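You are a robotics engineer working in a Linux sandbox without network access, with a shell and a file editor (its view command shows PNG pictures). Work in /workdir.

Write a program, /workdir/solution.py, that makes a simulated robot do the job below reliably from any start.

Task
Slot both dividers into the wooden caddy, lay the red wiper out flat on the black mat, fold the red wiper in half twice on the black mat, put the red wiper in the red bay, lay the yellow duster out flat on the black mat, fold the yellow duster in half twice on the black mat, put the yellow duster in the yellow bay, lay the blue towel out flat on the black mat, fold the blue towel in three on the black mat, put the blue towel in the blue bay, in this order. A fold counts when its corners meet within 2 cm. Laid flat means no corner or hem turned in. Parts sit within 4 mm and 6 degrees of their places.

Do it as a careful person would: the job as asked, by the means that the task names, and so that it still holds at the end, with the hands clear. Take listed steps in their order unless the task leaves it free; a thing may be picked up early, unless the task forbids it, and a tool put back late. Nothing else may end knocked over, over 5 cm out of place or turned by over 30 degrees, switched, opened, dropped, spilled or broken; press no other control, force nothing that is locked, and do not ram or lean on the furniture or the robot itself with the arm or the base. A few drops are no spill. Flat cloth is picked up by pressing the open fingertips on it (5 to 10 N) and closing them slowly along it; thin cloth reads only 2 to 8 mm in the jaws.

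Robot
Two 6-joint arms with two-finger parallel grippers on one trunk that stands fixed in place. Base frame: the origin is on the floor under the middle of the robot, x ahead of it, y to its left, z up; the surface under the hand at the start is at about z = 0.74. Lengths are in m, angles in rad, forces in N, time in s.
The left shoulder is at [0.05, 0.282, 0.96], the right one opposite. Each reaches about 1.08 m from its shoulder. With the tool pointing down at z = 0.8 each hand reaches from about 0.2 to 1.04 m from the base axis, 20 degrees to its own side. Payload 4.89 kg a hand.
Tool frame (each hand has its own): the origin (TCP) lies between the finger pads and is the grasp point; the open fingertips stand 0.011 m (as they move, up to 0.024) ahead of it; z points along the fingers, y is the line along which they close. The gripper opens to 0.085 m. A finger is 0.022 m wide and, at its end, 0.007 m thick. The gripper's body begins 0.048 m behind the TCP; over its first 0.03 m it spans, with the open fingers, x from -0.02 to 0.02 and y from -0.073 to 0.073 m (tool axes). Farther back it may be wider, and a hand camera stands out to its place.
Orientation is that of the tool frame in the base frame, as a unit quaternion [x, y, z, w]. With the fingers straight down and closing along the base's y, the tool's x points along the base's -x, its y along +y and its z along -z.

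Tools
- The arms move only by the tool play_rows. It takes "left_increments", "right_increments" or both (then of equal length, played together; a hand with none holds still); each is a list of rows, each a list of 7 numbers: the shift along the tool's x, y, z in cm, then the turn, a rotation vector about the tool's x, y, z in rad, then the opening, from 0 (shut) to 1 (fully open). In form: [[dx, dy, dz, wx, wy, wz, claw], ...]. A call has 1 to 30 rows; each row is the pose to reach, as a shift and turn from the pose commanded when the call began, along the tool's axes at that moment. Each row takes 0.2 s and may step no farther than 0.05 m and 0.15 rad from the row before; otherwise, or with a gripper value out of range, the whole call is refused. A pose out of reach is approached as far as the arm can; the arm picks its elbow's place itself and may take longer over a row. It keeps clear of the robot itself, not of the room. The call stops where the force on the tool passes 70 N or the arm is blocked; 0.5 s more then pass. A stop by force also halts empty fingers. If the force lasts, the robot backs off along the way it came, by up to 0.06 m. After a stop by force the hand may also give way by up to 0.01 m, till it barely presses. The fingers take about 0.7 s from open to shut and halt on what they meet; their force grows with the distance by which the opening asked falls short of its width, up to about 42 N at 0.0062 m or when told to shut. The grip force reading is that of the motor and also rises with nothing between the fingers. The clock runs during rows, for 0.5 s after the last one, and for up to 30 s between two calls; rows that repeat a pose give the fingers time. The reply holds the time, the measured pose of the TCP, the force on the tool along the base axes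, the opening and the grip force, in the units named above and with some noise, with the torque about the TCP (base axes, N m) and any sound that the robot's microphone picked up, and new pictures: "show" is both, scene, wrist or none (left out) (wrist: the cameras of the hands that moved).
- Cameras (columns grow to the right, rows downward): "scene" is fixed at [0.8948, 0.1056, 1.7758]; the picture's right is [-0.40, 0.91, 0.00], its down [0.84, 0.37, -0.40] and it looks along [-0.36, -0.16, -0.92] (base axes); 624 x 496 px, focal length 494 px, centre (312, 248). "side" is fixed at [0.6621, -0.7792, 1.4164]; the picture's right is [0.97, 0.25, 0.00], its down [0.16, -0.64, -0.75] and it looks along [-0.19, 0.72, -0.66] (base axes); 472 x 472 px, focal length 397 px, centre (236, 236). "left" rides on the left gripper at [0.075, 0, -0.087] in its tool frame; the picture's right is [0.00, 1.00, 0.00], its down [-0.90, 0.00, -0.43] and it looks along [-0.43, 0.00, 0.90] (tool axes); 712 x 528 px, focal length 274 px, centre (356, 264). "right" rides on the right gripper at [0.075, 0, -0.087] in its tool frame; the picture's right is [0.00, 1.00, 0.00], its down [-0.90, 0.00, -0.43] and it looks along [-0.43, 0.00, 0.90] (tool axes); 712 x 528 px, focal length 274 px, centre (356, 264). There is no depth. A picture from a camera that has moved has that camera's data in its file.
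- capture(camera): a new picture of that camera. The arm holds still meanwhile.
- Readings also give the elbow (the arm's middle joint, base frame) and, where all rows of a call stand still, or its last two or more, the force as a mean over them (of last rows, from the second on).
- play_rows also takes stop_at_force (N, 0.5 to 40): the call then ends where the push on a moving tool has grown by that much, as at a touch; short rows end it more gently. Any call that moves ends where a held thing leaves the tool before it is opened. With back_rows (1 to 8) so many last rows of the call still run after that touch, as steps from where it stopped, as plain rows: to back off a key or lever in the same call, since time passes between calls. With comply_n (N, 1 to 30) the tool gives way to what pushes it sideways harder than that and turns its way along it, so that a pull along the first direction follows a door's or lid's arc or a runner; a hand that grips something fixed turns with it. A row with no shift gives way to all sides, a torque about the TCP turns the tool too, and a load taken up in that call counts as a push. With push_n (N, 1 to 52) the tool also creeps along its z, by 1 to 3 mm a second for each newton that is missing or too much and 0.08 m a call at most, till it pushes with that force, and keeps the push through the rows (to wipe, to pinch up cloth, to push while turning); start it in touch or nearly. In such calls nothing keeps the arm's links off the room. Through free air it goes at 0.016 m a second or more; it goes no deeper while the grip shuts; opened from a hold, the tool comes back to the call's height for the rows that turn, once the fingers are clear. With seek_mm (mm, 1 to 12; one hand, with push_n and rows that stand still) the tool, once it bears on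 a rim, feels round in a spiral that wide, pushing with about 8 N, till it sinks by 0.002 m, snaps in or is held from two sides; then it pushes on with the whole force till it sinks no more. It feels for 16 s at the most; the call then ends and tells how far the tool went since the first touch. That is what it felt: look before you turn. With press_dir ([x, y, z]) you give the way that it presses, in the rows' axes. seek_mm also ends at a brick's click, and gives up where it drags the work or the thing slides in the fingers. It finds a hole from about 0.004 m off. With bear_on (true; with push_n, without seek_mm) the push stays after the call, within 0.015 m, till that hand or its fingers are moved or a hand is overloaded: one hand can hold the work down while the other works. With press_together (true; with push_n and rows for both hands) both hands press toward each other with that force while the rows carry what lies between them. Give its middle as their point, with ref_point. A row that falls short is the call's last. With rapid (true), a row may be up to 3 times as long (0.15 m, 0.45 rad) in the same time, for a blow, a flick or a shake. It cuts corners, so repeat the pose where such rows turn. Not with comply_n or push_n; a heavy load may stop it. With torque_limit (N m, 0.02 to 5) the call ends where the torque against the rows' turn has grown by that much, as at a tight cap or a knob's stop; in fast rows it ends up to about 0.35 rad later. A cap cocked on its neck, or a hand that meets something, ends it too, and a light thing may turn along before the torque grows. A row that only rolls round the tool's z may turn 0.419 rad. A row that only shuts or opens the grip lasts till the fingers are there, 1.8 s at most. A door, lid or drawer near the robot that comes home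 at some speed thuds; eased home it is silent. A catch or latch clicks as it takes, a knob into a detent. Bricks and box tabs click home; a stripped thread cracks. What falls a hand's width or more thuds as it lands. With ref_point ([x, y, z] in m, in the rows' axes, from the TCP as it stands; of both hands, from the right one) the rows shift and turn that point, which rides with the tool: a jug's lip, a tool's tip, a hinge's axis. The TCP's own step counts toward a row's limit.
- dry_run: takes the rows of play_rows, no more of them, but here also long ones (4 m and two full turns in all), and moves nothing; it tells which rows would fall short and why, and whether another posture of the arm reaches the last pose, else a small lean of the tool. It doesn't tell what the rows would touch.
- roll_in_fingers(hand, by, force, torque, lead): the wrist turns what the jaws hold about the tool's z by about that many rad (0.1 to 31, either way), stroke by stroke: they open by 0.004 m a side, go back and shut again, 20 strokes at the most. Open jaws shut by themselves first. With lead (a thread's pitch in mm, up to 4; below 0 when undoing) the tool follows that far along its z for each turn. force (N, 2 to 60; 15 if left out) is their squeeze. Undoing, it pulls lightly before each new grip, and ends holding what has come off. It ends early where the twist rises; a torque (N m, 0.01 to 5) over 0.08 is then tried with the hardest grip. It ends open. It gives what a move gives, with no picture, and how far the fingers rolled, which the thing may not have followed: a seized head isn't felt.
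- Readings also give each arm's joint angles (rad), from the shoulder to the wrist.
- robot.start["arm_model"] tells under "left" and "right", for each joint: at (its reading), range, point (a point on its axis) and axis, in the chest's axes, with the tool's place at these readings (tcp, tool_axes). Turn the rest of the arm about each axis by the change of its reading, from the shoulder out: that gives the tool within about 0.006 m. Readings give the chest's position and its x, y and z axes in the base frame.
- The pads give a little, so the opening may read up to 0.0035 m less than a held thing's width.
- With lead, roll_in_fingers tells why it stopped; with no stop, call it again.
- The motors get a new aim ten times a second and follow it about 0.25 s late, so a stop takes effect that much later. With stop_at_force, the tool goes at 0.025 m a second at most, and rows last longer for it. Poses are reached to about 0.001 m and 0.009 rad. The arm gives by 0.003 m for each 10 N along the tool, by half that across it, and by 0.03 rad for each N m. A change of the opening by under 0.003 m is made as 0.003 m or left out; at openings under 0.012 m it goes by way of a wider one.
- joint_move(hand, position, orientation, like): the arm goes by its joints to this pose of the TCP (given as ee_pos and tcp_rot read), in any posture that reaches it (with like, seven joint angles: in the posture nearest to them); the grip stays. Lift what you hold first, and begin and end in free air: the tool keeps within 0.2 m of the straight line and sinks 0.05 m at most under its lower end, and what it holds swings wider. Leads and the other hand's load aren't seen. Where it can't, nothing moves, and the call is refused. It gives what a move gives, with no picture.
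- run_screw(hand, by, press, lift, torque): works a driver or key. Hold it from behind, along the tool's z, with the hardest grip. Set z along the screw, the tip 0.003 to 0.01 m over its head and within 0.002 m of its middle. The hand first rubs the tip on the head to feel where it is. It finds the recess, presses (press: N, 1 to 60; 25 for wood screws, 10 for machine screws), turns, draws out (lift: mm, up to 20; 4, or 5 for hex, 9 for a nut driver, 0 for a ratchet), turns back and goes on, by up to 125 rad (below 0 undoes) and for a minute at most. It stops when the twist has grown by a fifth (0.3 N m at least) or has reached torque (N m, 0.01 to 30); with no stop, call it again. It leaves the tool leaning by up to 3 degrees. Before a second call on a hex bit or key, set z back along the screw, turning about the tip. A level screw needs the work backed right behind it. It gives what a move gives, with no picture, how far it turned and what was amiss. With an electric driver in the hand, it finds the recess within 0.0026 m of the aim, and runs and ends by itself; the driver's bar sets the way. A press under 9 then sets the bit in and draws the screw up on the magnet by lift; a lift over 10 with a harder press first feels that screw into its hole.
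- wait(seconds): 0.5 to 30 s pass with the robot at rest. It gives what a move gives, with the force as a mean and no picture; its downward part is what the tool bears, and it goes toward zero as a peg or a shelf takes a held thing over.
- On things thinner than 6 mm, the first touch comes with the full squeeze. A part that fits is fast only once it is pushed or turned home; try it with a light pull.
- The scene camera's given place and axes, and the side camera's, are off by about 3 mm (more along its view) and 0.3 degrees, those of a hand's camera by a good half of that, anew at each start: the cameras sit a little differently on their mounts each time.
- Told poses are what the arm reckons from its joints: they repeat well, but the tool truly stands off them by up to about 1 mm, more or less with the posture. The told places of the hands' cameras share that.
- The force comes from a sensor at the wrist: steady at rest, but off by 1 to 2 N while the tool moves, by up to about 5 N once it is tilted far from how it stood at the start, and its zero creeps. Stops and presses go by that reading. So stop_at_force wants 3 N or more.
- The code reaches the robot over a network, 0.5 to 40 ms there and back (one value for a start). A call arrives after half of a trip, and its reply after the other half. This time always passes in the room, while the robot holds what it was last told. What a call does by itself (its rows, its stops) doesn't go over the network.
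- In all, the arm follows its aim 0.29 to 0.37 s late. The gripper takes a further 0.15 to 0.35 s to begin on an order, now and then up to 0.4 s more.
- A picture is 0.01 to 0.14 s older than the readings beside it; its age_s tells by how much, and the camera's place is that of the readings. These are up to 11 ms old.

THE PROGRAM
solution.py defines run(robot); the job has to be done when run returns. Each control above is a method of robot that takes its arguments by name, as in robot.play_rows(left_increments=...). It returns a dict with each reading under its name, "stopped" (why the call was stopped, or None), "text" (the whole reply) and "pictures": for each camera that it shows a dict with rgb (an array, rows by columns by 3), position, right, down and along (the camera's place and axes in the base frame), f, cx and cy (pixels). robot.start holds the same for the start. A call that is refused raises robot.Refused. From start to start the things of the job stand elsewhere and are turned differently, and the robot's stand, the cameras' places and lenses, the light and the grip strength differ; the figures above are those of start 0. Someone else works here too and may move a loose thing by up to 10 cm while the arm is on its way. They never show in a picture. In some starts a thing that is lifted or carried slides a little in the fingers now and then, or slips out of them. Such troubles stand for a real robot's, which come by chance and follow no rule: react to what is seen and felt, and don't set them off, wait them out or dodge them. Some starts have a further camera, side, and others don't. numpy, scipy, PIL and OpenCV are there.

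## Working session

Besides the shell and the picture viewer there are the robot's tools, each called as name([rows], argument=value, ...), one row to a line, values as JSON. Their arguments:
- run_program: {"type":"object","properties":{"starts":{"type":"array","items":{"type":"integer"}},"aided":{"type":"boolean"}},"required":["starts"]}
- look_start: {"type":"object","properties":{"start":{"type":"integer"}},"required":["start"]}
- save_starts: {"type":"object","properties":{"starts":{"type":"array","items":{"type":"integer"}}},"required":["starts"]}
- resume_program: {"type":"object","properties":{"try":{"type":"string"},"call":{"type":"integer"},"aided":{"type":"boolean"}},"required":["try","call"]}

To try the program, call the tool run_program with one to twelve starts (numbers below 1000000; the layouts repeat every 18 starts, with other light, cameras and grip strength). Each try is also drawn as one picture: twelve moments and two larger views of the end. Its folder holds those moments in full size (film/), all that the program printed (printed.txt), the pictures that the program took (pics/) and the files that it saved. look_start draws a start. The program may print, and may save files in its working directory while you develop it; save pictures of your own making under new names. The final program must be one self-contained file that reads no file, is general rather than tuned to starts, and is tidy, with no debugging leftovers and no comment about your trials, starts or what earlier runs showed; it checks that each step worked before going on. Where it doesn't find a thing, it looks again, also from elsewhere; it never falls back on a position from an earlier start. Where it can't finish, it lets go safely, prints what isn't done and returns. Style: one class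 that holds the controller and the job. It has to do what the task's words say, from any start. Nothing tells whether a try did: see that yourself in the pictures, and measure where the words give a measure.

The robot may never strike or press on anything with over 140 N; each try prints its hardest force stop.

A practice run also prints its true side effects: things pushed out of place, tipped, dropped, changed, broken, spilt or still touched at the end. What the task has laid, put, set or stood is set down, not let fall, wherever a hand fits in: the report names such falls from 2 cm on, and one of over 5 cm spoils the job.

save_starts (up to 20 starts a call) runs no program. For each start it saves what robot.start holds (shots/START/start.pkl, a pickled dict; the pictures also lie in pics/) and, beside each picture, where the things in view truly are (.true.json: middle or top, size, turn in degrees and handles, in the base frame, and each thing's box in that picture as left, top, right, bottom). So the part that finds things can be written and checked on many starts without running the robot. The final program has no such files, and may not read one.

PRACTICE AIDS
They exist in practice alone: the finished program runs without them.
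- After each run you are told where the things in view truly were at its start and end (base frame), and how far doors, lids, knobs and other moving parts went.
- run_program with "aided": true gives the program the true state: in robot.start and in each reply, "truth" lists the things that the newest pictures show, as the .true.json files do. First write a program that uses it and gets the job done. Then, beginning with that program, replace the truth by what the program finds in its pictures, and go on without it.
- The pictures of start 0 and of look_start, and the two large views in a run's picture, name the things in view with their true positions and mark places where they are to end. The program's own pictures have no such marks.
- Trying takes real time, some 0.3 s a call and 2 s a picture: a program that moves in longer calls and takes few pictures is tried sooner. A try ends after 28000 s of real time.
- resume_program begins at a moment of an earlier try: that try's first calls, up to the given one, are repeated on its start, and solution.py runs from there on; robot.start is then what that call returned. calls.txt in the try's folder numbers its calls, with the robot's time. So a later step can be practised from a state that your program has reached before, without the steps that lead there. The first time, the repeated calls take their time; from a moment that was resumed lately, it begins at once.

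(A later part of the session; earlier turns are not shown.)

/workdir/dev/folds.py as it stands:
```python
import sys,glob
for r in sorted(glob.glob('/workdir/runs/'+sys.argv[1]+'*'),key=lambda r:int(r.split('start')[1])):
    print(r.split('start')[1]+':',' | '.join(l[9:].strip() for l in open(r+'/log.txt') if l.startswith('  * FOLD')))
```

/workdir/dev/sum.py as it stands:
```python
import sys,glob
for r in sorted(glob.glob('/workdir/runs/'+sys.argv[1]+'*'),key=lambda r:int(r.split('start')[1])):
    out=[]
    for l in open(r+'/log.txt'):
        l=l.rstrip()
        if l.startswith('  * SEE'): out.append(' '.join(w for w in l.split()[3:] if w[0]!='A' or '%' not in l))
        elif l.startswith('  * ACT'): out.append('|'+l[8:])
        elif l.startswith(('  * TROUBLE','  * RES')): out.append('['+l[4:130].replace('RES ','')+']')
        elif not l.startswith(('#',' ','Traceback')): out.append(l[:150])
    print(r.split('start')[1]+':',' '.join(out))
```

run_program(starts=[0,1,2,3,4,5,6,7,8,9,10,11], aided=true)

```text
start 0: the program ran to its end; ended at 22 s after 16 calls; force stops 0; side effects: none; picture: runs/030_start0/film.png
truly, at the start (base frame, m): long divider middle [0.747, -0.226, 0.772], turned -93.0 degrees; short divider middle [0.707, -0.224, 0.772], turned -93.0 degrees; red wiper middle [0.679, 0.157, 0.757], its own corners [[0.66, 0.254, 0.741], [0.626, 0.16, 0.741], [0.69, 0.133, 0.756], [0.663, 0.202, 0.76]], 22% lying open; black mat top [0.412, 0.125, 0.744], turned -90.0 degrees; red bay top [0.372, -0.155, 0.746], turned -90.0 degrees; yellow duster middle [0.84, 0.041, 0.757], its own corners [[0.856, 0.148, 0.744], [0.843, 0.069, 0.741], [0.777, -0.064, 0.741], [0.908, 0.047, 0.741]], 27% lying open; yellow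 bay top [0.562, -0.155, 0.746], turned -90.0 degrees; blue towel middle [0.606, 0.414, 0.757], its own corners [[0.647, 0.501, 0.741], [0.653, 0.398, 0.741], [0.601, 0.326, 0.741], [0.5, 0.364, 0.741]], 27% lying open; blue bay top [0.467, -0.31, 0.746], turned -90.0 degrees; wooden caddy middle [0.467, -0.225, 0.762], turned -90.0 degrees; divider rest middle [0.727, -0.225, 0.752], turned -93.0 degrees; red scrap tray middle [0.627, 0.565, 0.756], turned -90.0 degrees
truly, at the end (base frame, m): long divider middle [0.747, -0.226, 0.772], turned -93.0 degrees; short divider middle [0.707, -0.224, 0.772], turned -93.0 degrees; red wiper middle [0.679, 0.157, 0.757], its own corners [[0.66, 0.254, 0.741], [0.626, 0.16, 0.741], [0.69, 0.133, 0.756], [0.663, 0.202, 0.76]], 22% lying open; black mat top [0.412, 0.125, 0.744], turned -90.0 degrees; red bay top [0.372, -0.155, 0.746], turned -90.0 degrees; yellow duster middle [0.84, 0.041, 0.757], its own corners [[0.856, 0.148, 0.744], [0.843, 0.069, 0.741], [0.777, -0.064, 0.741], [0.908, 0.047, 0.741]], 27% lying open; yellow bay top [0.562, -0.155, 0.746], turned -90.0 degrees; blue towel middle [0.606, 0.414, 0.757], its own corners [[0.647, 0.501, 0.741], [0.653, 0.398, 0.741], [0.601, 0.326, 0.741], [0.5, 0.364, 0.741]], 27% lying open; blue bay top [0.467, -0.31, 0.746], turned -90.0 degrees; wooden caddy middle [0.467, -0.225, 0.762], turned -90.0 degrees; red scrap tray middle [0.627, 0.565, 0.756], turned -90.0 degrees; blue impeller middle [0.577, 0.69, 0.758], turned -78.0 degrees; cracked impeller middle [0.687, 0.69, 0.758], turned -90.0 degrees; divider rest middle [0.727, -0.225, 0.752], turned -93.0 degrees

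start 1: the program ran to its end; ended at 41 s after 31 calls; force stops 0; side effects: none; picture: runs/030_start1/film.png
truly, at the start (base frame, m): long divider middle [0.806, -0.235, 0.772], turned -95.0 degrees; short divider middle [0.766, -0.232, 0.772], turned -95.0 degrees; red wiper middle [0.73, -0.007, 0.757], its own corners [[0.682, 0.086, 0.741], [0.691, -0.011, 0.741], [0.792, -0.046, 0.741], [0.757, 0.059, 0.741]], 25% lying open; black mat top [0.462, 0.025, 0.744], turned -90.0 degrees; red bay top [0.422, -0.255, 0.746], turned -90.0 degrees; yellow duster middle [0.959, 0.036, 0.754], its own corners [[0.949, 0.148, 0.745], [0.959, 0.052, 0.741], [0.945, -0.09, 0.741], [1.03, 0.049, 0.741]], 26% lying open; yellow bay top [0.612, -0.255, 0.746], turned -90.0 degrees; blue towel middle [0.72, 0.284, 0.754], its own corners [[0.732, 0.382, 0.741], [0.773, 0.289, 0.741], [0.73, 0.195, 0.741], [0.595, 0.231, 0.741]], 33% lying open; blue bay top [0.517, -0.41, 0.746], turned -90.0 degrees; wooden caddy middle [0.517, -0.325, 0.762], turned -90.0 degrees; divider rest middle [0.786, -0.234, 0.752], turned -95.0 degrees
truly, at the end (base frame, m): long divider middle [0.805, -0.242, 0.772], turned -95.0 degrees; short divider middle [0.766, -0.232, 0.772], turned -95.0 degrees; red wiper middle [0.73, -0.007, 0.757], its own corners [[0.682, 0.086, 0.741], [0.691, -0.011, 0.741], [0.792, -0.046, 0.741], [0.757, 0.059, 0.741]], 25% lying open; black mat top [0.462, 0.025, 0.744], turned -90.0 degrees; red bay top [0.422, -0.255, 0.746], turned -90.0 degrees; yellow duster middle [0.959, 0.036, 0.754], its own corners [[0.949, 0.148, 0.745], [0.959, 0.052, 0.741], [0.945, -0.09, 0.741], [1.03, 0.049, 0.741]], 26% lying open; yellow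 bay top [0.612, -0.255, 0.746], turned -90.0 degrees; blue towel middle [0.72, 0.284, 0.754], its own corners [[0.732, 0.382, 0.741], [0.773, 0.289, 0.741], [0.73, 0.195, 0.741], [0.595, 0.231, 0.741]], 33% lying open; blue bay top [0.517, -0.41, 0.746], turned -90.0 degrees; divider rest middle [0.786, -0.234, 0.752], turned -95.0 degrees; wooden caddy middle [0.517, -0.325, 0.762], turned -90.0 degrees; red scrap tray middle [0.677, 0.465, 0.756], turned -90.0 degrees; blue impeller middle [0.627, 0.59, 0.758], turned -78.0 degrees; long stitching lock middle [0.802, -0.64, 0.748], turned -87.0 degrees; cracked impeller middle [0.737, 0.59, 0.758], turned -90.0 degrees; short stitching lock middle [0.672, -0.64, 0.748], turned -96.0 degrees

start 2: the program ran to its end; ended at 524 s after 334 calls; force stops 0; side effects: none; picture: runs/030_start2/film.png
truly, at the start (base frame, m): long divider middle [0.865, -0.258, 0.772], turned -88.0 degrees; short divider middle [0.825, -0.259, 0.772], turned -88.0 degrees; red wiper middle [0.769, 0.092, 0.758], its own corners [[0.74, 0.187, 0.756], [0.711, 0.093, 0.741], [0.817, 0.056, 0.741], [0.773, 0.172, 0.741]], 27% lying open; black mat top [0.512, 0.075, 0.744], turned -90.0 degrees; red bay top [0.472, -0.205, 0.746], turned -90.0 degrees; yellow duster middle [0.967, 0.114, 0.754], its own corners [[0.963, 0.228, 0.741], [0.952, 0.137, 0.74], [0.959, -0.035, 0.741], [0.984, 0.149, 0.75]], 25% lying open; yellow bay top [0.662, -0.205, 0.746], turned -90.0 degrees; blue towel middle [0.684, 0.349, 0.756], its own corners [[0.716, 0.425, 0.741], [0.714, 0.32, 0.741], [0.681, 0.248, 0.741], [0.562, 0.387, 0.742]], 35% lying open; blue bay top [0.567, -0.36, 0.746], turned -90.0 degrees; wooden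 caddy middle [0.567, -0.275, 0.762], turned -90.0 degrees; red scrap tray middle [0.727, 0.515, 0.756], turned -90.0 degrees; divider rest middle [0.845, -0.259, 0.752], turned -88.0 degrees; blue impeller middle [0.677, 0.64, 0.758], turned -78.0 degrees
truly, at the end (base frame, m): long divider middle [0.567, -0.291, 0.77], turned -180.0 degrees; short divider middle [0.568, -0.205, 0.77], turned -90.0 degrees; red wiper middle [0.473, 0.113, 0.748], its own corners [[0.623, 0.025, 0.747], [0.394, -0.023, 0.763], [0.412, 0.157, 0.767], [0.515, 0.213, 0.747]], 78% lying open; black mat top [0.512, 0.075, 0.744], turned -90.0 degrees; red bay top [0.472, -0.205, 0.746], turned -90.0 degrees; yellow duster middle [0.967, 0.114, 0.754], its own corners [[0.963, 0.228, 0.741], [0.952, 0.137, 0.74], [0.959, -0.035, 0.741], [0.984, 0.149, 0.75]], 25% lying open; yellow bay top [0.662, -0.205, 0.746], turned -90.0 degrees; blue towel middle [0.684, 0.349, 0.756], its own corners [[0.716, 0.425, 0.741], [0.714, 0.32, 0.741], [0.681, 0.248, 0.741], [0.562, 0.387, 0.742]], 35% lying open; blue bay top [0.567, -0.36, 0.746], turned -90.0 degrees; wooden caddy middle [0.567, -0.275, 0.762], turned -90.0 degrees

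start 3: the program ran to its end; ended at 42 s after 30 calls; force stops 0; side effects: none; picture: runs/030_start3/film.png
truly, at the start (base frame, m): long divider middle [0.759, -0.328, 0.772], turned -72.0 degrees; short divider middle [0.721, -0.34, 0.772], turned -72.0 degrees; red wiper middle [0.678, 0.01, 0.754], its own corners [[0.61, 0.095, 0.741], [0.616, 0.013, 0.741], [0.701, -0.025, 0.741], [0.677, 0.074, 0.745]], 30% lying open; black mat top [0.412, 0.025, 0.744], turned -90.0 degrees; red bay top [0.372, -0.255, 0.746], turned -90.0 degrees; yellow duster middle [0.821, 0.035, 0.753], its own corners [[0.815, 0.149, 0.743], [0.803, 0.058, 0.74], [0.768, -0.093, 0.741], [0.904, 0.06, 0.741]], 32% lying open; yellow bay top [0.562, -0.255, 0.746], turned -90.0 degrees; blue towel middle [0.629, 0.283, 0.758], its own corners [[0.653, 0.384, 0.741], [0.683, 0.272, 0.741], [0.654, 0.191, 0.741], [0.504, 0.235, 0.741]], 33% lying open; blue bay top [0.467, -0.41, 0.746], turned -90.0 degrees; wooden caddy middle [0.467, -0.325, 0.762], turned -90.0 degrees; divider rest middle [0.74, -0.334, 0.752], turned -72.0 degrees; red scrap tray middle [0.627, 0.465, 0.756], turned -90.0 degrees
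truly, at the end (base frame, m): long divider middle [0.595, -0.363, 0.777], turned -33.0 degrees; short divider middle [0.721, -0.34, 0.772], turned -72.0 degrees; red wiper middle [0.678, 0.01, 0.754], its own corners [[0.61, 0.095, 0.741], [0.616, 0.013, 0.741], [0.701, -0.025, 0.741], [0.677, 0.074, 0.745]], 30% lying open; black mat top [0.412, 0.025, 0.744], turned -90.0 degrees; red bay top [0.372, -0.255, 0.746], turned -90.0 degrees; yellow duster middle [0.821, 0.035, 0.753], its own corners [[0.815, 0.149, 0.743], [0.803, 0.058, 0.74], [0.768, -0.093, 0.741], [0.904, 0.06, 0.741]], 32% lying open; yellow bay top [0.562, -0.255, 0.746], turned -90.0 degrees; blue towel middle [0.629, 0.283, 0.758], its own corners [[0.653, 0.384, 0.741], [0.683, 0.272, 0.741], [0.654, 0.191, 0.741], [0.504, 0.235, 0.741]], 33% lying open; blue bay top [0.467, -0.41, 0.746], turned -90.0 degrees; wooden caddy middle [0.467, -0.325, 0.762], turned -90.0 degrees; divider rest middle [0.74, -0.334, 0.752], turned -72.0 degrees; red scrap tray middle [0.627, 0.465, 0.756], turned -90.0 degrees; blue impeller middle [0.577, 0.59, 0.758], turned -78.0 degrees; short stitching lock middle [0.622, -0.64, 0.748], turned -96.0 degrees; long stitching lock middle [0.622, -0.69, 0.748], turned -90.0 degrees; cracked impeller middle [0.687, 0.59, 0.758], turned -90.0 degrees

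start 4: the program ran to its end; ended at 37 s after 27 calls; force stops 0; side effects: none; picture: runs/030_start4/film.png
truly, at the start (base frame, m): long divider middle [0.807, -0.296, 0.772], turned -84.0 degrees; short divider middle [0.767, -0.3, 0.772], turned -84.0 degrees; red wiper middle [0.713, 0.046, 0.756], its own corners [[0.658, 0.137, 0.741], [0.666, 0.048, 0.741], [0.756, 0.022, 0.741], [0.737, 0.111, 0.743]], 22% lying open; black mat top [0.462, 0.025, 0.744], turned -90.0 degrees; red bay top [0.422, -0.255, 0.746], turned -90.0 degrees; yellow duster middle [0.926, 0.032, 0.754], its own corners [[0.902, 0.147, 0.741], [0.901, 0.059, 0.741], [0.915, -0.089, 0.741], [1.004, 0.055, 0.741]], 30% lying open; yellow bay top [0.612, -0.255, 0.746], turned -90.0 degrees; blue towel middle [0.677, 0.297, 0.757], its own corners [[0.746, 0.383, 0.741], [0.731, 0.27, 0.741], [0.674, 0.212, 0.741], [0.557, 0.255, 0.741]], 30% lying open; blue bay top [0.517, -0.41, 0.746], turned -90.0 degrees; divider rest middle [0.787, -0.298, 0.752], turned -84.0 degrees; wooden caddy middle [0.517, -0.325, 0.762], turned -90.0 degrees; short stitching lock middle [0.672, -0.64, 0.748], turned -96.0 degrees; long stitching lock middle [0.802, -0.64, 0.748], turned -87.0 degrees; long stitching lock middle [0.672, -0.69, 0.748], turned -90.0 degrees; medium stitching lock middle [0.802, -0.69, 0.748], turned -93.0 degrees
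truly, at the end (base frame, m): long divider middle [0.807, -0.295, 0.772], turned -84.0 degrees; short divider middle [0.767, -0.3, 0.772], turned -84.0 degrees; red wiper middle [0.713, 0.046, 0.756], its own corners [[0.658, 0.137, 0.741], [0.666, 0.048, 0.741], [0.756, 0.022, 0.741], [0.737, 0.111, 0.743]], 22% lying open; black mat top [0.462, 0.025, 0.744], turned -90.0 degrees; red bay top [0.422, -0.255, 0.746], turned -90.0 degrees; yellow duster middle [0.926, 0.032, 0.754], its own corners [[0.902, 0.147, 0.741], [0.901, 0.059, 0.741], [0.915, -0.089, 0.741], [1.004, 0.055, 0.741]], 30% lying open; yellow bay top [0.612, -0.255, 0.746], turned -90.0 degrees; blue towel middle [0.677, 0.297, 0.757], its own corners [[0.746, 0.383, 0.741], [0.731, 0.27, 0.741], [0.674, 0.212, 0.741], [0.557, 0.255, 0.741]], 30% lying open; blue bay top [0.517, -0.41, 0.746], turned -90.0 degrees; divider rest middle [0.787, -0.298, 0.752], turned -84.0 degrees; wooden caddy middle [0.517, -0.325, 0.762], turned -90.0 degrees; red scrap tray middle [0.677, 0.465, 0.756], turned -90.0 degrees; blue impeller middle [0.627, 0.59, 0.758], turned -78.0 degrees; long stitching lock middle [0.802, -0.64, 0.748], turned -87.0 degrees; cracked impeller middle [0.737, 0.59, 0.758], turned -90.0 degrees; short stitching lock middle [0.672, -0.64, 0.748], turned -96.0 degrees

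start 5: the program ran to its end; ended at 265 s after 161 calls; force stops 0; side effects: none; picture: runs/030_start5/film.png
truly, at the start (base frame, m): long divider middle [0.761, -0.22, 0.772], turned -88.0 degrees; short divider middle [0.721, -0.221, 0.772], turned -88.0 degrees; red wiper middle [0.653, 0.142, 0.754], its own corners [[0.596, 0.221, 0.741], [0.612, 0.161, 0.741], [0.692, 0.138, 0.763], [0.605, 0.202, 0.748]], 25% lying open; black mat top [0.412, 0.125, 0.744], turned -90.0 degrees; red bay top [0.372, -0.155, 0.746], turned -90.0 degrees; yellow duster middle [0.87, 0.131, 0.754], its own corners [[0.867, 0.245, 0.743], [0.844, 0.157, 0.74], [0.877, -0.004, 0.741], [0.867, 0.17, 0.76]], 21% lying open; yellow bay top [0.562, -0.155, 0.746], turned -90.0 degrees; blue towel middle [0.619, 0.416, 0.759], its own corners [[0.63, 0.484, 0.744], [0.669, 0.4, 0.741], [0.603, 0.33, 0.741], [0.506, 0.376, 0.741]], 27% lying open; blue bay top [0.467, -0.31, 0.746], turned -90.0 degrees; divider rest middle [0.741, -0.221, 0.752], turned -88.0 degrees; wooden caddy middle [0.467, -0.225, 0.762], turned -90.0 degrees; red scrap tray middle [0.627, 0.565, 0.756], turned -90.0 degrees
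truly, at the end (base frame, m): long divider middle [0.468, -0.241, 0.77], turned -180.0 degrees; short divider middle [0.467, -0.155, 0.77], turned -90.0 degrees; red wiper middle [0.652, 0.142, 0.754], its own corners [[0.596, 0.221, 0.741], [0.612, 0.161, 0.741], [0.692, 0.138, 0.764], [0.605, 0.204, 0.747]], 25% lying open; black mat top [0.412, 0.125, 0.744], turned -90.0 degrees; red bay top [0.372, -0.156, 0.746], turned -90.0 degrees; yellow duster middle [0.553, -0.153, 0.755], its own corners [[0.606, -0.088, 0.748], [0.609, -0.089, 0.747], [0.632, -0.117, 0.754], [0.57, -0.085, 0.747]], 25% lying open; yellow bay top [0.562, -0.156, 0.746], turned -90.0 degrees; blue towel middle [0.619, 0.416, 0.759], its own corners [[0.63, 0.484, 0.744], [0.669, 0.4, 0.741], [0.603, 0.33, 0.741], [0.506, 0.376, 0.741]], 27% lying open; blue bay top [0.467, -0.311, 0.746], turned -90.0 degrees; divider rest middle [0.741, -0.221, 0.752], turned -88.0 degrees; wooden caddy middle [0.467, -0.225, 0.762], turned -90.0 degrees; red scrap tray middle [0.627, 0.565, 0.756], turned -90.0 degrees; blue impeller middle [0.577, 0.69, 0.758], turned -78.0 degrees; cracked impeller middle [0.687, 0.69, 0.758], turned -90.0 degrees; short stitching lock middle [0.622, -0.54, 0.748], turned -96.0 degrees; long stitching lock middle [0.752, -0.54, 0.748], turned -87.0 degrees

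start 6: the program ran to its end; ended at 80 s after 62 calls; force stops 0; side effects: none; picture: runs/030_start6/film.png
truly, at the start (base frame, m): long divider middle [0.863, -0.186, 0.772], turned -86.0 degrees; short divider middle [0.823, -0.188, 0.772], turned -86.0 degrees; red wiper middle [0.763, 0.116, 0.756], its own corners [[0.716, 0.207, 0.741], [0.713, 0.115, 0.741], [0.804, 0.081, 0.741], [0.779, 0.192, 0.741]], 25% lying open; black mat top [0.512, 0.075, 0.744], turned -90.0 degrees; red bay top [0.472, -0.205, 0.746], turned -90.0 degrees; yellow duster middle [0.978, 0.13, 0.754], its own corners [[0.94, 0.242, 0.741], [0.98, 0.147, 0.74], [0.982, 0.005, 0.741], [1.061, 0.168, 0.741]], 35% lying open; yellow bay top [0.662, -0.205, 0.746], turned -90.0 degrees; blue towel middle [0.725, 0.375, 0.756], its own corners [[0.764, 0.456, 0.741], [0.782, 0.364, 0.742], [0.708, 0.29, 0.741], [0.629, 0.365, 0.741]], 28% lying open; blue bay top [0.567, -0.36, 0.746], turned -90.0 degrees; wooden caddy middle [0.567, -0.275, 0.762], turned -90.0 degrees; red scrap tray middle [0.727, 0.515, 0.756], turned -90.0 degrees; divider rest middle [0.843, -0.187, 0.752], turned -86.0 degrees; short stitching lock middle [0.722, -0.59, 0.748], turned -96.0 degrees; long stitching lock middle [0.722, -0.64, 0.748], turned -90.0 degrees; long stitching lock middle [0.852, -0.59, 0.748], turned -87.0 degrees; blue impeller middle [0.677, 0.64, 0.758], turned -78.0 degrees
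truly, at the end (base frame, m): long divider middle [0.568, -0.291, 0.77], turned 180.0 degrees; short divider middle [0.823, -0.188, 0.772], turned -86.0 degrees; red wiper middle [0.763, 0.116, 0.756], its own corners [[0.716, 0.207, 0.741], [0.713, 0.115, 0.741], [0.804, 0.081, 0.741], [0.779, 0.192, 0.741]], 25% lying open; black mat top [0.512, 0.075, 0.744], turned -90.0 degrees; red bay top [0.472, -0.205, 0.746], turned -90.0 degrees; yellow duster middle [0.978, 0.13, 0.754], its own corners [[0.94, 0.242, 0.741], [0.98, 0.147, 0.74], [0.982, 0.005, 0.741], [1.061, 0.168, 0.741]], 35% lying open; yellow bay top [0.662, -0.205, 0.746], turned -90.0 degrees; blue towel middle [0.725, 0.375, 0.756], its own corners [[0.764, 0.456, 0.741], [0.782, 0.364, 0.742], [0.708, 0.29, 0.741], [0.629, 0.365, 0.741]], 28% lying open; blue bay top [0.567, -0.36, 0.746], turned -90.0 degrees; wooden caddy middle [0.567, -0.275, 0.762], turned -90.0 degrees; red scrap tray middle [0.727, 0.515, 0.756], turned -90.0 degrees; blue impeller middle [0.677, 0.64, 0.758], turned -78.0 degrees; divider rest middle [0.843, -0.187, 0.752], turned -86.0 degrees; cracked impeller middle [0.787, 0.64, 0.758], turned -90.0 degrees

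start 7: the program ran to its end; ended at 199 s after 150 calls; force stops 0; side effects: wp short is still touched; picture: runs/030_start7/film.png
truly, at the start (base frame, m): long divider middle [0.693, -0.311, 0.772], turned -100.0 degrees; short divider middle [0.654, -0.304, 0.772], turned -100.0 degrees; red wiper middle [0.625, -0.038, 0.756], its own corners [[0.586, 0.06, 0.76], [0.564, -0.022, 0.741], [0.666, -0.074, 0.741], [0.629, 0.037, 0.743]], 24% lying open; black mat top [0.362, -0.025, 0.744], turned -90.0 degrees; red bay top [0.322, -0.305, 0.746], turned -90.0 degrees; yellow duster middle [0.802, -0.02, 0.753], its own corners [[0.811, 0.097, 0.741], [0.782, 0.007, 0.74], [0.746, -0.125, 0.741], [0.829, 0.009, 0.778]], 23% lying open; yellow bay top [0.512, -0.305, 0.746], turned -90.0 degrees; blue towel middle [0.586, 0.245, 0.757], its own corners [[0.622, 0.317, 0.741], [0.583, 0.241, 0.741], [0.557, 0.151, 0.741], [0.473, 0.203, 0.741]], 27% lying open; blue bay top [0.417, -0.46, 0.746], turned -90.0 degrees; divider rest middle [0.673, -0.307, 0.752], turned -100.0 degrees; wooden caddy middle [0.417, -0.375, 0.762], turned -90.0 degrees
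truly, at the end (base frame, m): long divider middle [0.417, -0.393, 0.77], turned -180.0 degrees; short divider middle [0.415, -0.309, 0.813], turned 89.0 degrees; red wiper middle [0.625, -0.038, 0.756], its own corners [[0.586, 0.06, 0.76], [0.564, -0.022, 0.741], [0.666, -0.074, 0.741], [0.629, 0.037, 0.743]], 24% lying open; black mat top [0.362, -0.025, 0.744], turned -90.0 degrees; red bay top [0.322, -0.308, 0.746], turned -90.0 degrees; yellow duster middle [0.802, -0.02, 0.753], its own corners [[0.811, 0.097, 0.741], [0.782, 0.007, 0.74], [0.746, -0.125, 0.741], [0.829, 0.009, 0.778]], 23% lying open; yellow bay top [0.512, -0.308, 0.746], turned -90.0 degrees; blue towel middle [0.586, 0.245, 0.757], its own corners [[0.622, 0.317, 0.741], [0.583, 0.241, 0.741], [0.557, 0.151, 0.741], [0.473, 0.203, 0.741]], 27% lying open; blue bay top [0.417, -0.463, 0.746], turned -90.0 degrees; wooden caddy middle [0.417, -0.378, 0.762], turned -90.0 degrees; divider rest middle [0.673, -0.307, 0.752], turned -100.0 degrees; red scrap tray middle [0.577, 0.415, 0.756], turned -90.0 degrees; blue impeller middle [0.527, 0.54, 0.758], turned -78.0 degrees; cracked impeller middle [0.637, 0.54, 0.758], turned -90.0 degrees; short stitching lock middle [0.572, -0.69, 0.748], turned -96.0 degrees

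start 8: the program ran to its end; ended at 339 s after 215 calls; force stops 0; side effects: none; picture: runs/030_start8/film.png
truly, at the start (base frame, m): long divider middle [0.869, -0.218, 0.772], turned -72.0 degrees; short divider middle [0.831, -0.231, 0.772], turned -72.0 degrees; red wiper middle [0.775, 0.136, 0.758], its own corners [[0.716, 0.223, 0.758], [0.71, 0.139, 0.742], [0.831, 0.101, 0.741], [0.793, 0.208, 0.741]], 24% lying open; black mat top [0.512, 0.125, 0.744], turned -90.0 degrees; red bay top [0.472, -0.155, 0.746], turned -90.0 degrees; yellow duster middle [0.973, 0.147, 0.753], its own corners [[0.956, 0.261, 0.741], [0.949, 0.17, 0.74], [0.94, 0.021, 0.741], [0.976, 0.175, 0.763]], 23% lying open; yellow bay top [0.662, -0.155, 0.746], turned -90.0 degrees; blue towel middle [0.685, 0.417, 0.757], its own corners [[0.704, 0.509, 0.741], [0.726, 0.397, 0.741], [0.666, 0.329, 0.741], [0.572, 0.373, 0.741]], 26% lying open; blue bay top [0.567, -0.31, 0.746], turned -90.0 degrees; long stitching lock middle [0.722, -0.59, 0.748], turned -90.0 degrees; short stitching lock middle [0.722, -0.54, 0.748], turned -96.0 degrees; medium stitching lock middle [0.722, -0.64, 0.748], turned -84.0 degrees; red scrap tray middle [0.727, 0.565, 0.756], turned -90.0 degrees
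truly, at the end (base frame, m): long divider middle [0.567, -0.241, 0.77], turned 0.0 degrees; short divider middle [0.567, -0.155, 0.77], turned 90.0 degrees; red wiper middle [0.456, -0.159, 0.753], its own corners [[0.524, -0.099, 0.75], [0.532, -0.113, 0.747], [0.504, -0.1, 0.764], [0.509, -0.101, 0.753]], 25% lying open; black mat top [0.512, 0.125, 0.744], turned -90.0 degrees; red bay top [0.472, -0.155, 0.746], turned -90.0 degrees; yellow duster middle [0.973, 0.147, 0.753], its own corners [[0.956, 0.261, 0.741], [0.949, 0.17, 0.74], [0.94, 0.021, 0.741], [0.976, 0.175, 0.763]], 23% lying open; yellow bay top [0.662, -0.155, 0.746], turned -90.0 degrees; blue towel middle [0.685, 0.417, 0.757], its own corners [[0.704, 0.509, 0.741], [0.726, 0.397, 0.741], [0.666, 0.329, 0.741], [0.572, 0.373, 0.741]], 26% lying open; blue bay top [0.567, -0.31, 0.746], turned -90.0 degrees; wooden caddy middle [0.567, -0.225, 0.762], turned -90.0 degrees; red scrap tray middle [0.727, 0.565, 0.756], turned -90.0 degrees; blue impeller middle [0.677, 0.69, 0.758], turned -78.0 degrees; divider rest middle [0.849, -0.224, 0.752], turned -72.0 degrees; cracked impeller middle [0.787, 0.69, 0.758], turned -90.0 degrees

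start 9: the program ran to its end; ended at 151 s after 123 calls; force stops 0; side effects: wp long is still touched; picture: runs/030_start9/film.png
truly, at the start (base frame, m): long divider middle [0.884, -0.261, 0.772], turned -75.0 degrees; short divider middle [0.845, -0.272, 0.772], turned -75.0 degrees; red wiper middle [0.755, 0.108, 0.756], its own corners [[0.705, 0.199, 0.759], [0.694, 0.117, 0.741], [0.8, 0.088, 0.741], [0.738, 0.187, 0.745]], 21% lying open; black mat top [0.512, 0.075, 0.744], turned -90.0 degrees; red bay top [0.472, -0.205, 0.746], turned -90.0 degrees; yellow duster middle [0.954, 0.109, 0.756], its own corners [[0.992, 0.213, 0.743], [0.954, 0.131, 0.74], [0.879, 0.003, 0.741], [0.961, 0.138, 0.777]], 23% lying open; yellow bay top [0.662, -0.205, 0.746], turned -90.0 degrees; blue towel middle [0.748, 0.371, 0.756], its own corners [[0.781, 0.459, 0.741], [0.807, 0.351, 0.742], [0.753, 0.256, 0.744], [0.641, 0.367, 0.741]], 29% lying open; blue bay top [0.567, -0.36, 0.746], turned -90.0 degrees; wooden caddy middle [0.567, -0.275, 0.762], turned -90.0 degrees; red scrap tray middle [0.727, 0.515, 0.756], turned -90.0 degrees; divider rest middle [0.864, -0.267, 0.752], turned -75.0 degrees
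truly, at the end (base frame, m): long divider middle [0.561, -0.296, 0.809], turned 0.0 degrees; short divider middle [0.845, -0.272, 0.772], turned -75.0 degrees; red wiper middle [0.755, 0.108, 0.756], its own corners [[0.705, 0.199, 0.759], [0.694, 0.117, 0.741], [0.8, 0.088, 0.741], [0.738, 0.187, 0.745]], 21% lying open; black mat top [0.512, 0.075, 0.744], turned -90.0 degrees; red bay top [0.471, -0.206, 0.746], turned -90.0 degrees; yellow duster middle [0.954, 0.109, 0.756], its own corners [[0.992, 0.213, 0.743], [0.954, 0.131, 0.74], [0.879, 0.003, 0.741], [0.961, 0.138, 0.777]], 23% lying open; yellow bay top [0.661, -0.208, 0.746], turned -90.0 degrees; blue towel middle [0.748, 0.371, 0.756], its own corners [[0.781, 0.459, 0.741], [0.807, 0.351, 0.742], [0.753, 0.256, 0.744], [0.641, 0.367, 0.741]], 29% lying open; blue bay top [0.565, -0.362, 0.746], turned -90.0 degrees; wooden caddy middle [0.566, -0.276, 0.762], turned -90.0 degrees; red scrap tray middle [0.727, 0.515, 0.756], turned -90.0 degrees; divider rest middle [0.864, -0.267, 0.752], turned -75.0 degrees; blue impeller middle [0.677, 0.64, 0.758], turned -78.0 degrees; short stitching lock middle [0.722, -0.59, 0.748], turned -96.0 degrees; long stitching lock middle [0.722, -0.64, 0.748], turned -90.0 degrees; cracked impeller middle [0.787, 0.64, 0.758], turned -90.0 degrees

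start 10: the program ran to its end; ended at 239 s after 209 calls; force stops 0; side effects: wp short is still touched; picture: runs/030_start10/film.png
truly, at the start (base frame, m): long divider middle [0.824, -0.187, 0.772], turned -87.0 degrees; short divider middle [0.784, -0.189, 0.772], turned -87.0 degrees; red wiper middle [0.691, 0.103, 0.755], its own corners [[0.633, 0.182, 0.741], [0.649, 0.122, 0.741], [0.756, 0.089, 0.741], [0.638, 0.173, 0.743]], 25% lying open; black mat top [0.462, 0.075, 0.744], turned -90.0 degrees; red bay top [0.422, -0.205, 0.746], turned -90.0 degrees; yellow duster middle [0.893, 0.055, 0.755], its own corners [[0.861, 0.163, 0.744], [0.881, 0.072, 0.74], [0.953, -0.043, 0.741], [0.931, 0.116, 0.741]], 30% lying open; yellow bay top [0.612, -0.205, 0.746], turned -90.0 degrees; blue towel middle [0.706, 0.364, 0.757], its own corners [[0.775, 0.449, 0.741], [0.777, 0.36, 0.741], [0.701, 0.284, 0.741], [0.582, 0.348, 0.741]], 29% lying open; blue bay top [0.517, -0.36, 0.746], turned -90.0 degrees; wooden caddy middle [0.517, -0.275, 0.762], turned -90.0 degrees; red scrap tray middle [0.677, 0.515, 0.756], turned -90.0 degrees; divider rest middle [0.804, -0.188, 0.752], turned -87.0 degrees; cracked impeller middle [0.737, 0.64, 0.758], turned -90.0 degrees; blue impeller middle [0.627, 0.64, 0.758], turned -78.0 degrees
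truly, at the end (base frame, m): long divider middle [0.519, -0.291, 0.77], turned -180.0 degrees; short divider middle [0.519, -0.204, 0.812], turned -90.0 degrees; red wiper middle [0.691, 0.103, 0.755], its own corners [[0.633, 0.182, 0.741], [0.649, 0.122, 0.741], [0.756, 0.089, 0.741], [0.638, 0.173, 0.743]], 25% lying open; black mat top [0.462, 0.075, 0.744], turned -90.0 degrees; red bay top [0.423, -0.206, 0.746], turned -90.0 degrees; yellow duster middle [0.893, 0.055, 0.755], its own corners [[0.861, 0.163, 0.744], [0.881, 0.072, 0.74], [0.953, -0.043, 0.741], [0.931, 0.116, 0.741]], 30% lying open; yellow bay top [0.613, -0.206, 0.746], turned -90.0 degrees; blue towel middle [0.706, 0.364, 0.757], its own corners [[0.775, 0.449, 0.741], [0.777, 0.36, 0.741], [0.701, 0.284, 0.741], [0.582, 0.348, 0.741]], 29% lying open; blue bay top [0.518, -0.361, 0.746], turned -90.0 degrees; wooden caddy middle [0.518, -0.276, 0.762], turned -90.0 degrees; divider rest middle [0.804, -0.188, 0.752], turned -87.0 degrees; red scrap tray middle [0.677, 0.515, 0.756], turned -90.0 degrees; blue impeller middle [0.627, 0.64, 0.758], turned -78.0 degrees; cracked impeller middle [0.737, 0.64, 0.758], turned -90.0 degrees; short stitching lock middle [0.672, -0.59, 0.748], turned -96.0 degrees

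start 11: the program ran to its end; ended at 339 s after 213 calls; force stops 0; side effects: none; picture: runs/030_start11/film.png
truly, at the start (base frame, m): long divider middle [0.863, -0.236, 0.772], turned -90.0 degrees; short divider middle [0.823, -0.236, 0.772], turned -90.0 degrees; red wiper middle [0.771, 0.062, 0.756], its own corners [[0.714, 0.152, 0.755], [0.718, 0.065, 0.741], [0.816, 0.028, 0.741], [0.743, 0.114, 0.764]], 23% lying open; black mat top [0.512, 0.075, 0.744], turned -90.0 degrees; red bay top [0.472, -0.205, 0.746], turned -90.0 degrees; yellow duster middle [0.967, 0.075, 0.756], its own corners [[0.954, 0.179, 0.741], [0.952, 0.088, 0.741], [0.941, -0.056, 0.741], [1.036, 0.113, 0.741]], 29% lying open; yellow bay top [0.662, -0.205, 0.746], turned -90.0 degrees; blue towel middle [0.729, 0.341, 0.755], its own corners [[0.731, 0.412, 0.748], [0.772, 0.351, 0.742], [0.783, 0.266, 0.741], [0.625, 0.291, 0.741]], 27% lying open; blue bay top [0.567, -0.36, 0.746], turned -90.0 degrees; wooden caddy middle [0.567, -0.275, 0.762], turned -90.0 degrees; divider rest middle [0.843, -0.236, 0.752], turned -90.0 degrees; short stitching lock middle [0.722, -0.59, 0.748], turned -96.0 degrees; red scrap tray middle [0.727, 0.515, 0.756], turned -90.0 degrees
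truly, at the end (base frame, m): long divider middle [0.567, -0.291, 0.77], turned -180.0 degrees; short divider middle [0.567, -0.206, 0.77], turned -90.0 degrees; red wiper middle [0.77, 0.062, 0.755], its own corners [[0.704, 0.146, 0.746], [0.718, 0.065, 0.741], [0.816, 0.028, 0.741], [0.744, 0.114, 0.757]], 24% lying open; black mat top [0.512, 0.075, 0.744], turned -90.0 degrees; red bay top [0.472, -0.205, 0.746], turned -90.0 degrees; yellow duster middle [0.967, 0.075, 0.756], its own corners [[0.954, 0.179, 0.741], [0.952, 0.088, 0.741], [0.941, -0.056, 0.741], [1.036, 0.113, 0.741]], 29% lying open; yellow bay top [0.662, -0.205, 0.746], turned -90.0 degrees; blue towel middle [0.565, -0.356, 0.756], its own corners [[0.677, -0.383, 0.754], [0.635, -0.296, 0.747], [0.411, -0.401, 0.747], [0.644, -0.408, 0.75]], 35% lying open; blue bay top [0.567, -0.36, 0.746], turned -90.0 degrees; wooden caddy middle [0.567, -0.275, 0.762], turned -90.0 degrees; short stitching lock middle [0.722, -0.59, 0.748], turned -96.0 degrees; divider rest middle [0.843, -0.236, 0.752], turned -90.0 degrees; red scrap tray middle [0.727, 0.515, 0.756], turned -90.0 degrees; long stitching lock middle [0.722, -0.64, 0.748], turned -90.0 degrees; blue impeller middle [0.677, 0.64, 0.758], turned -78.0 degrees; long stitching lock middle [0.852, -0.59, 0.748], turned -87.0 degrees
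```

```bash
cd /workdir && python3 dev/sum.py 030 && python3 dev/folds.py 030
```

```text
0: RuntimeError: the caddy has moved 
1: RuntimeError: stopped in row 4 (right hand): the held thing left the tool; the commanded pose is now the measured one 
2: [R0.2/-0.0] [P0.4/-0.0] [[0, -16, 8] 54] [R0.2/0.0] [P0.0/0.0] [[1, 70, 8] 99] 27% |S o2.4 |Lo259 [2 [7, -10, -9]] n1.7 d285 F2 |Sh227 [3 [34, 25, 34]] n0.0 |Sh222 [1 [-1, -19, -2]] n6.5 d189 F2 y126 44% |S o2.4 |Sh217 [1 [16, 9, 12]] n3.1 d190 F2 y90 52% |P o2.4/3.1 d185 F2 53% |S o2.7 |Sh209 [1 [9, 15, 0]] n2.4 d171 F3 y180 76% |S o2.4 |Sh208 [3 [-11, -20, -13]] n2.7 d175 F3 y-60 43% |S o3.7 |Sh206 [1 [74, 11, -47]] n0.0 |Sh184 [3 [-22, -22, -40]] n2.4 d154 F9 y180 48% |S o3.7 |Sh223 [1 [9, -3, -10]] [523] AssertionError 
3: RuntimeError: stopped in row 9 (right hand): the held thing left the tool; the commanded pose is now the measured one 
4: RuntimeError: stopped in row 4 (right hand): the held thing left the tool; the commanded pose is now the measured one 
5: [R2.0/1.0] [R0.7/0.0] [P0.5/-0.0] [[1, -16, 8] 64] [R1.3/-0.0] [P0.7/-0.0] [[0, 70, 8] 111] 21% |S o2.1 |Sh248 [1 [-8, -20, -6]] n1.7 d229 F2 y-150 91% |P o2.3/2.1 d172 F2 95% [196]
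6: [R0.1/0.0] [P0.7/-0.0] [[1, -16, 8] 54] RuntimeError: the divider is not to be found standing 
7: [R1.3/-1.7] [R1.5/0.9] [R3.3/-1.6] [R0.5/-0.0] [P0.5/-0.0] [[0, -16, 8] 72] [R1.9/-0.9] [R1.3/0.0] [P0.7/1.2] [R4.2/0.9] [R!1.8/1.2] [R3.7/1.0] [R!1.2/-1.2] [R!0.3/0.0] [R!1.6/0.0] [R2.6/1.8] [R2.8/1.2] [R!0.9/-0.0] [R1.3/-0.0] [P!0.5/-0.0] [R!0.2/0.0] [R!0.6/0.0] [R2.5/-1.4] [R3.6/-2.1] RuntimeError: the divider does not go in 
8: [R-0.1/-0.0] [P0.7/-0.0] [[0, -16, 8] 55] [R1.3/-1.8] [R0.5/-1.4] [R1.6/-0.0] [P!0.7/-0.0] [R-0.3/1.3] [R0.2/1.1] [R-0.5/-0.0] [P0.6/0.0] [[0, 70, 8] 134] 24% |S o3.3 |Lo243 [0 [8, -4, -4]] n1.5 d238 F1 |Sh236 [1 [6, 20, 0]] n2.4 d197 F3 y179 97% |P o2.4/3.3 d161 F2 94% |P o2.0/3.3 d176 F1 95% [274]
9: [R0.2/-1.1] [R!0.0/0.0] [R3.6/-1.1] [R1.7/1.5] [R1.6/0.0] [P1.4/0.0] [R0.8/-1.0] [R1.4/-1.3] [R0.1/-0.0] [P-0.1/0.0] [R0.1/-0.0] [P0.5/-0.0] [R0.6/-0.0] [P1.4/-0.9] [R0.8/-0.8] [R0.5/-0.0] [P0.5/-0.0] [R0.9/-0.9] [R0.6/-0.0] [P0.8/-0.8] [R1.4/-0.0] [P0.5/-0.0] [R0.5/-0.0] [P0.4/-0.0] RuntimeError: the divider does not go in 
10: [R-0.1/-0.0] [P!0.4/-1.3] [R1.9/-1.5] [R1.1/-0.0] [P3.5/-2.3] [R3.0/1.9] [R1.6/-0.0] [P3.1/-2.6] [R!0.2/-0.0] [R!4.4/1.7] [R!-0.4/1.1] [R!1.7/-1.3] [R1.0/0.0] [P!1.7/-0.0] [R2.2/-1.0] [R0.3/0.0] [P3.9/2.2] [R0.5/0.0] [P-0.1/-0.0] [[1, -16, 8] 120] [R0.0/0.0] [P-0.3/-0.9] [R1.6/-1.0] [R!0.6/1.0] [R!-0.2/1.6] [R!0.5/2.2] [R!0.1/-1.1] [R!-0.4/0.0] [R!-0.3/-0.0] [R!-0.5/-0.0] [R!0.3/0.0] [R!0.0/-0.0] [R!1.0/-0.0] [R!0.9/0.9] [R!1.2/0.0] [R!0.4/-0.0] [R!0.4/-0.0] RuntimeError: the divider does not go in 
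11: [R1.5/-2.3] [R!1.6/1.9] [R0.6/0.0] [P-0.1/-0.0] [[0, -16, 8] 68] [R0.4/-0.0] [P1.0/-0.0] [[0, 69, 8] 117] 27% |S o2.5 |Sh212 [2 [1, -25, -14]] n1.9 d172 F2 y-180 72% |S o2.5 |Sh253 [0 [63, 56, 12]] n0.0 |Sh241 [2 [0, 24, -8]] n1.5 d206 F3 y-30 93% |P o2.8/2.8 d173 F2 95% [275] 97%
0: red 0.034
1: yellow 0.042
2: red 0.05
3: blue 0.034
4: red 0.042
5: yellow 0.05 | air 01:1,0 32:24,4 | down 01:1,-1 32:98,32 h29 | f1 o2.3/2.1 01:1,-1 32:98,29 h27 | air -6,12 1,7 13,-21 -8,3 | down 9,7 13,5 24,-17 -45,5 =73 h34 | f2 o2.7/2.3 8,7 12,4 24,-18 -44,7 =73 h32 | air -5,6 0,5 23,-20 -19,8 | down 2,7 5,6 28,-22 -34,10 =70 h40 | bay o2.3/1.7 2,7 5,6 28,-22 -34,10 =70 h33
6: yellow 0.034
7: blue 0.042
8: red 0.05 | air 01:-8,33 32:20,6 | down 01:-17,33 32:16,9 h19 | f1 o2.4/6.8 01:-18,34 32:16,8 h20 | air 16,2 -12,2 -2,-6 -1,1 | down 19,1 -34,-3 11,-4 4,5 =53 h30 | f2 o4.8/3.3 20,2 -34,-2 11,-4 4,6 =54 h27 | air 12,1 18,-9 -24,7 -8,0 | down 7,5 14,-10 -13,3 -9,2 =34 h41 | bay hov7.3/3.5 7,4 15,-10 -13,3 -8,2 =35 h36
9: yellow 0.034
10: yellow 0.042
11: blue 0.05 | pinched -122,128 -118,-128 123,-123 118,123 h32 | down -44,128 -40,-126 45,-122 39,121 h22 | f3 o2.5/2.5 -44,128 -39,-127 45,-123 38,122 h14 | air 90,-20 18,77 -158,-27 50,-29 | bay o2.5 85,-11 43,76 -181,-29 52,-36 h31
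```

```bash
cd /workdir && cut -c1-230 runs/030_start0/log.txt | tail -22; echo; tail -28 runs/030_start1/log.txt | grep -v '^  File\|^    ' | cut -c1-260; echo;  tail -22 runs/030_start4/log.txt | grep -v '^  File\|^    '| cut -c1-260; echo; tail -22 runs/030_start3/log.txt | grep -v '^  File\|^    '| cut -c1-260
```

```text
#6 7.9 {'rapid': True} | L [0.4416,0.5055,1.0136] F[0.3,0.1,0.0] o85.2
#7 9.8 {'rapid': True} | R [0.4422,-0.2547,1.0695] F[-0.5,0.2,0.1] o85.2
#8 9.8 capture{'camera': 'right'}
#9 12.9 {'rapid': True} | R [0.378,-0.2267,0.9701] F[0.2,-0.2,0.3] o85.2
#10 12.9 capture{'camera': 'right'}
  * CADDY [0.4701, -0.2252, -0.0011]
#11 15.3 {'rapid': True} | R [0.5581,-0.2269,0.9694] F[-0.3,-0.1,0.2] o85.2
#12 15.3 capture{'camera': 'right'}
  * CADDY [0.4707, -0.2243, -0.0026]
#13 19.4 {'rapid': True} | R [0.558,-0.2268,0.9697] F[-0.1,0.3,-0.2] o85.2
#14 19.4 capture{'camera': 'right'}
  * CADDY [0.4671, -0.2239, -0.0006]
#15 21.9 {'rapid': True} | R [0.3774,-0.2265,0.9696] F[0.3,-0.2,-0.2] o85.2
#16 21.9 capture{'camera': 'right'}
Traceback (most recent call last):
  File "solution.py", line 1172, in run
    s.find_caddy(); s.gauge_caddy()
                    ~~~~~~~~~~~~~^^
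  File "solution.py", line 448, in gauge_caddy
    raise RuntimeError("the caddy has moved")
RuntimeError: the caddy has moved


  * DIV [0.806, -0.2353, 1.4789]
#25 33.0 {'rapid': True} | R [0.8041,-0.2632,0.8737] F[-0.3,0.3,-0.5] o26.5
#26 34.1  | R [0.8037,-0.263,0.828] F[-0.2,0.0,0.0] o26.5
#27 35.2  | R [0.8036,-0.2642,0.8281] F[0.2,0.3,0.0] o26.5
#28 36.3  | R [0.8028,-0.2637,0.828] F[0.0,-0.1,-0.2] o26.5
#29 38.4 {'stop_at_force': 4} | R [0.8032,-0.2635,0.793] F[0.2,-0.1,-0.3] o26.5
#30 39.9  | R [0.8031,-0.2635,0.7929] F[0.2,-0.1,-0.3] o5.9
#31 41.5  | R [0.8029,-0.2636,0.8516] F[0.1,0.3,-0.1] o0.0 STOP stopped in row 4 (right hand): the held thing left the tool; the commanded pose is now the measured one
Traceback (most recent call last):
RuntimeError: stopped in row 4 (right hand): the held thing left the tool; the commanded pose is now the measured one


#26 36.1  | R [0.8049,-0.2698,0.7928] F[-0.3,0.2,0.2] o6.1
#27 37.4  | R [0.8048,-0.2691,0.8508] F[-0.3,-0.2,-0.9] o0.0 STOP stopped in row 4 (right hand): the held thing left the tool; the commanded pose is now the measured one
Traceback (most recent call last):
RuntimeError: stopped in row 4 (right hand): the held thing left the tool; the commanded pose is now the measured one


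#29 39.7  | R [0.751,-0.301,0.851] F[0.6,1.3,-1.2] o5.9
#30 42.0  | R [0.484,-0.335,0.8511] F[1.0,0.6,0.9] o0.0 STOP stopped in row 9 (right hand): the held thing left the tool; the commanded pose is now the measured one
Traceback (most recent call last):
RuntimeError: stopped in row 9 (right hand): the held thing left the tool; the commanded pose is now the measured one
```

```bash
cd /workdir && sed -n 1,75p runs/030_start9/log.txt | cut -c1-240
```

```text
  * FOLD yellow 0.034
#1 1.5 {'rapid': True} | R [0.4496,-0.3999,1.0402] F[0.7,-0.2,0.0] o85.2
#2 3.8 {'rapid': True} | L [0.4497,0.0499,1.0702] F[-0.2,-0.8,-0.5] o85.2
#3 3.8 capture{'camera': 'left'}
#4 5.6 {'rapid': True} | L [0.512,0.0771,1.07] F[-0.1,0.0,-0.3] o85.2
#5 5.6 capture{'camera': 'left'}
#6 8.0 {'rapid': True} | L [0.5414,0.457,1.0141] F[0.1,-0.4,-0.8] o85.2
#7 9.6 {'rapid': True} | R [0.5425,-0.3028,1.0697] F[0.0,-0.2,0.2] o85.2
#8 9.6 capture{'camera': 'right'}
#9 12.8 {'rapid': True} | R [0.4764,-0.2764,0.9703] F[-0.3,0.2,0.0] o85.2
#10 12.8 capture{'camera': 'right'}
  * CADDY [0.5668, -0.2779, 0.0036]
#11 15.3 {'rapid': True} | R [0.6566,-0.2751,0.97] F[-0.3,-0.1,0.1] o85.2
#12 15.3 capture{'camera': 'right'}
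  * CADDY [0.5676, -0.2784, 0.0033]
#13 19.2 {'rapid': True} | R [0.6564,-0.2753,0.9703] F[-0.2,-0.1,0.4] o85.2
#14 19.2 capture{'camera': 'right'}
  * CADDY [0.5692, -0.2755, 0.0035]
#15 21.5 {'rapid': True} | R [0.4762,-0.277,0.9702] F[0.1,0.2,0.0] o85.2
#16 21.5 capture{'camera': 'right'}
  * CADDY [0.5682, -0.2747, 0.0039]
#17 24.4 {'rapid': True} | R [0.848,-0.2768,1.07] F[-0.1,0.1,-0.2] o85.2
#18 24.4 capture{'camera': 'right'}
#19 26.9 {'rapid': True} | R [0.9388,-0.2476,0.9432] F[0.3,-0.5,-0.1] o85.2 TXT right hand out of reach, approached as far as the arm can: row 4 (row 4: joint 3 at its end (1 is at the shoulder); short by 0.023 m and 0.035 rad)
#20 26.9 capture{'camera': 'right'}
  * DIV [0.8827, -0.263, 1.8402, 0.3672]
  * DIV [0.8829, -0.2635, 1.837]
#21 30.7 {'rapid': True} | R [0.8124,-0.2874,0.9256] F[0.2,-0.6,-0.1] o85.2
#22 30.7 capture{'camera': 'right'}
  * DIV [0.8853, -0.2628, 1.8407, 0.3662]
  * DIV [0.8854, -0.2628, 1.8405]
#23 32.7 {'rapid': True} | R [0.8768,-0.2358,0.8734] F[0.0,-0.3,0.3] o25.6
#24 34.7  | R [0.877,-0.2349,0.829] F[0.1,0.2,0.0] o25.6
#25 35.7  | R [0.8766,-0.2357,0.8281] F[0.6,0.3,0.2] o25.6
#26 36.8  | R [0.8771,-0.2373,0.8278] F[0.4,0.3,0.0] o25.6
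#27 38.8 {'stop_at_force': 4} | R [0.8767,-0.2369,0.7938] F[0.2,0.0,0.6] o25.6
#28 40.3  | R [0.8767,-0.2369,0.7939] F[0.3,0.0,0.6] o6.0
#29 41.7  | R [0.8768,-0.2371,0.8517] F[-0.1,0.2,-1.0] o6.0
#30 44.5  | R [0.5409,-0.2924,0.8514] F[0.7,0.2,-0.3] o6.0
#31 45.5  | R [0.5411,-0.2924,0.8348] F[0.2,0.4,-0.8] o6.0
#32 46.6  | R [0.5411,-0.2923,0.8345] F[0.0,0.1,-1.0] o6.0
#33 47.7  | R [0.5397,-0.2928,0.8333] F[0.3,0.2,-0.3] o6.0
#34 49.1 {'stop_at_force': 5} | R [0.5401,-0.2927,0.8264] F[0.0,0.6,-0.1] o6.0
  * RES R0.2/-1.1
#35 50.0  | R [0.5401,-0.2929,0.8346] F[0.3,0.2,-0.8] o6.0
#36 51.0  | R [0.5405,-0.2922,0.8343] F[0.1,-0.2,-0.9] o6.0
#37 52.1  | R [0.5388,-0.2929,0.8341] F[0.2,-0.2,-0.6] o6.0
#38 53.2  | R [0.5389,-0.2926,0.8346] F[0.1,0.0,-0.8] o6.0
#39 54.6 {'stop_at_force': 5} | R [0.5391,-0.2924,0.8284] F[0.3,0.6,-0.8] o6.0 STOP stopped in row 4 (right hand): the force on the tool changed by as much as was asked; the commanded pose now l
  * RES R!0.0/0.0
#40 55.5  | R [0.5388,-0.2925,0.8345] F[0.5,-0.4,-1.1] o6.0
#41 56.5  | R [0.5394,-0.2927,0.8338] F[0.2,0.2,-1.1] o6.0
#42 57.6  | R [0.5394,-0.2926,0.8343] F[0.2,0.1,-1.2] o6.0
#43 58.6  | R [0.5395,-0.2929,0.8337] F[-0.3,0.0,-0.8] o6.0
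#44 60.1 {'stop_at_force': 5} | R [0.5403,-0.2926,0.8272] F[0.2,1.0,2.8] o6.0
  * RES R3.6/-1.1
#45 61.0  | R [0.5397,-0.2924,0.8335] F[-0.5,0.1,-0.5] o6.0
#46 62.0  | R [0.5384,-0.2929,0.8333] F[0.0,0.5,-0.7] o6.0
#47 63.1  | R [0.5385,-0.2931,0.8344] F[-0.1,0.5,-0.9] o6.0
#48 64.2  | R [0.5379,-0.292,0.8339] F[-0.3,0.0,-0.5] o6.0
#49 65.6 {'stop_at_force': 5} | R [0.5381,-0.2918,0.8261] F[0.8,0.0,1.2] o6.0
  * RES R1.7/1.5
#50 66.5  | R [0.538,-0.2918,0.8339] F[0.2,0.1,-0.8] o6.0
#51 67.5  | R [0.5397,-0.2925,0.8333] F[-0.1,0.0,-0.9] o6.0
#52 68.6  | R [0.5394,-0.2936,0.8341] F[0.3,0.3,-1.1] o6.0
#53 69.7  | R [0.539,-0.2923,0.834] F[0.4,0.0,-1.0] o6.0
#54 71.3 {'stop_at_force': 5} | R [0.5394,-0.2922,0.8259] F[1.7,0.6,0.6] o6.0
  * RES R1.6/0.0
#55 72.6 {'stop_at_force': 5} | R [0.5397,-0.2922,0.8216] F[2.5,0.1,0.4] o6.0
  * RES P1.4/0.0
#56 74.1 {'stop_at_force': 10} | R [0.5398,-0.292,0.8127] F[0.6,0.2,0.6] o6.0 STOP stopped in row 5 (right hand): the force on the tool changed by as much as was asked; the commanded pose now l
#57 74.9  | R [0.5388,-0.2918,0.8337] F[0.2,0.4,-1.0] o6.0
#58 76.0  | R [0.5398,-0.2942,0.834] F[0.1,0.9,-1.1] o6.0
#59 77.0  | R [0.5393,-0.2936,0.8338] F[-0.2,1.0,-0.7] o6.0
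#60 78.1  | R [0.5391,-0.2933,0.8344] F[0.2,1.2,-1.0] o6.0
```

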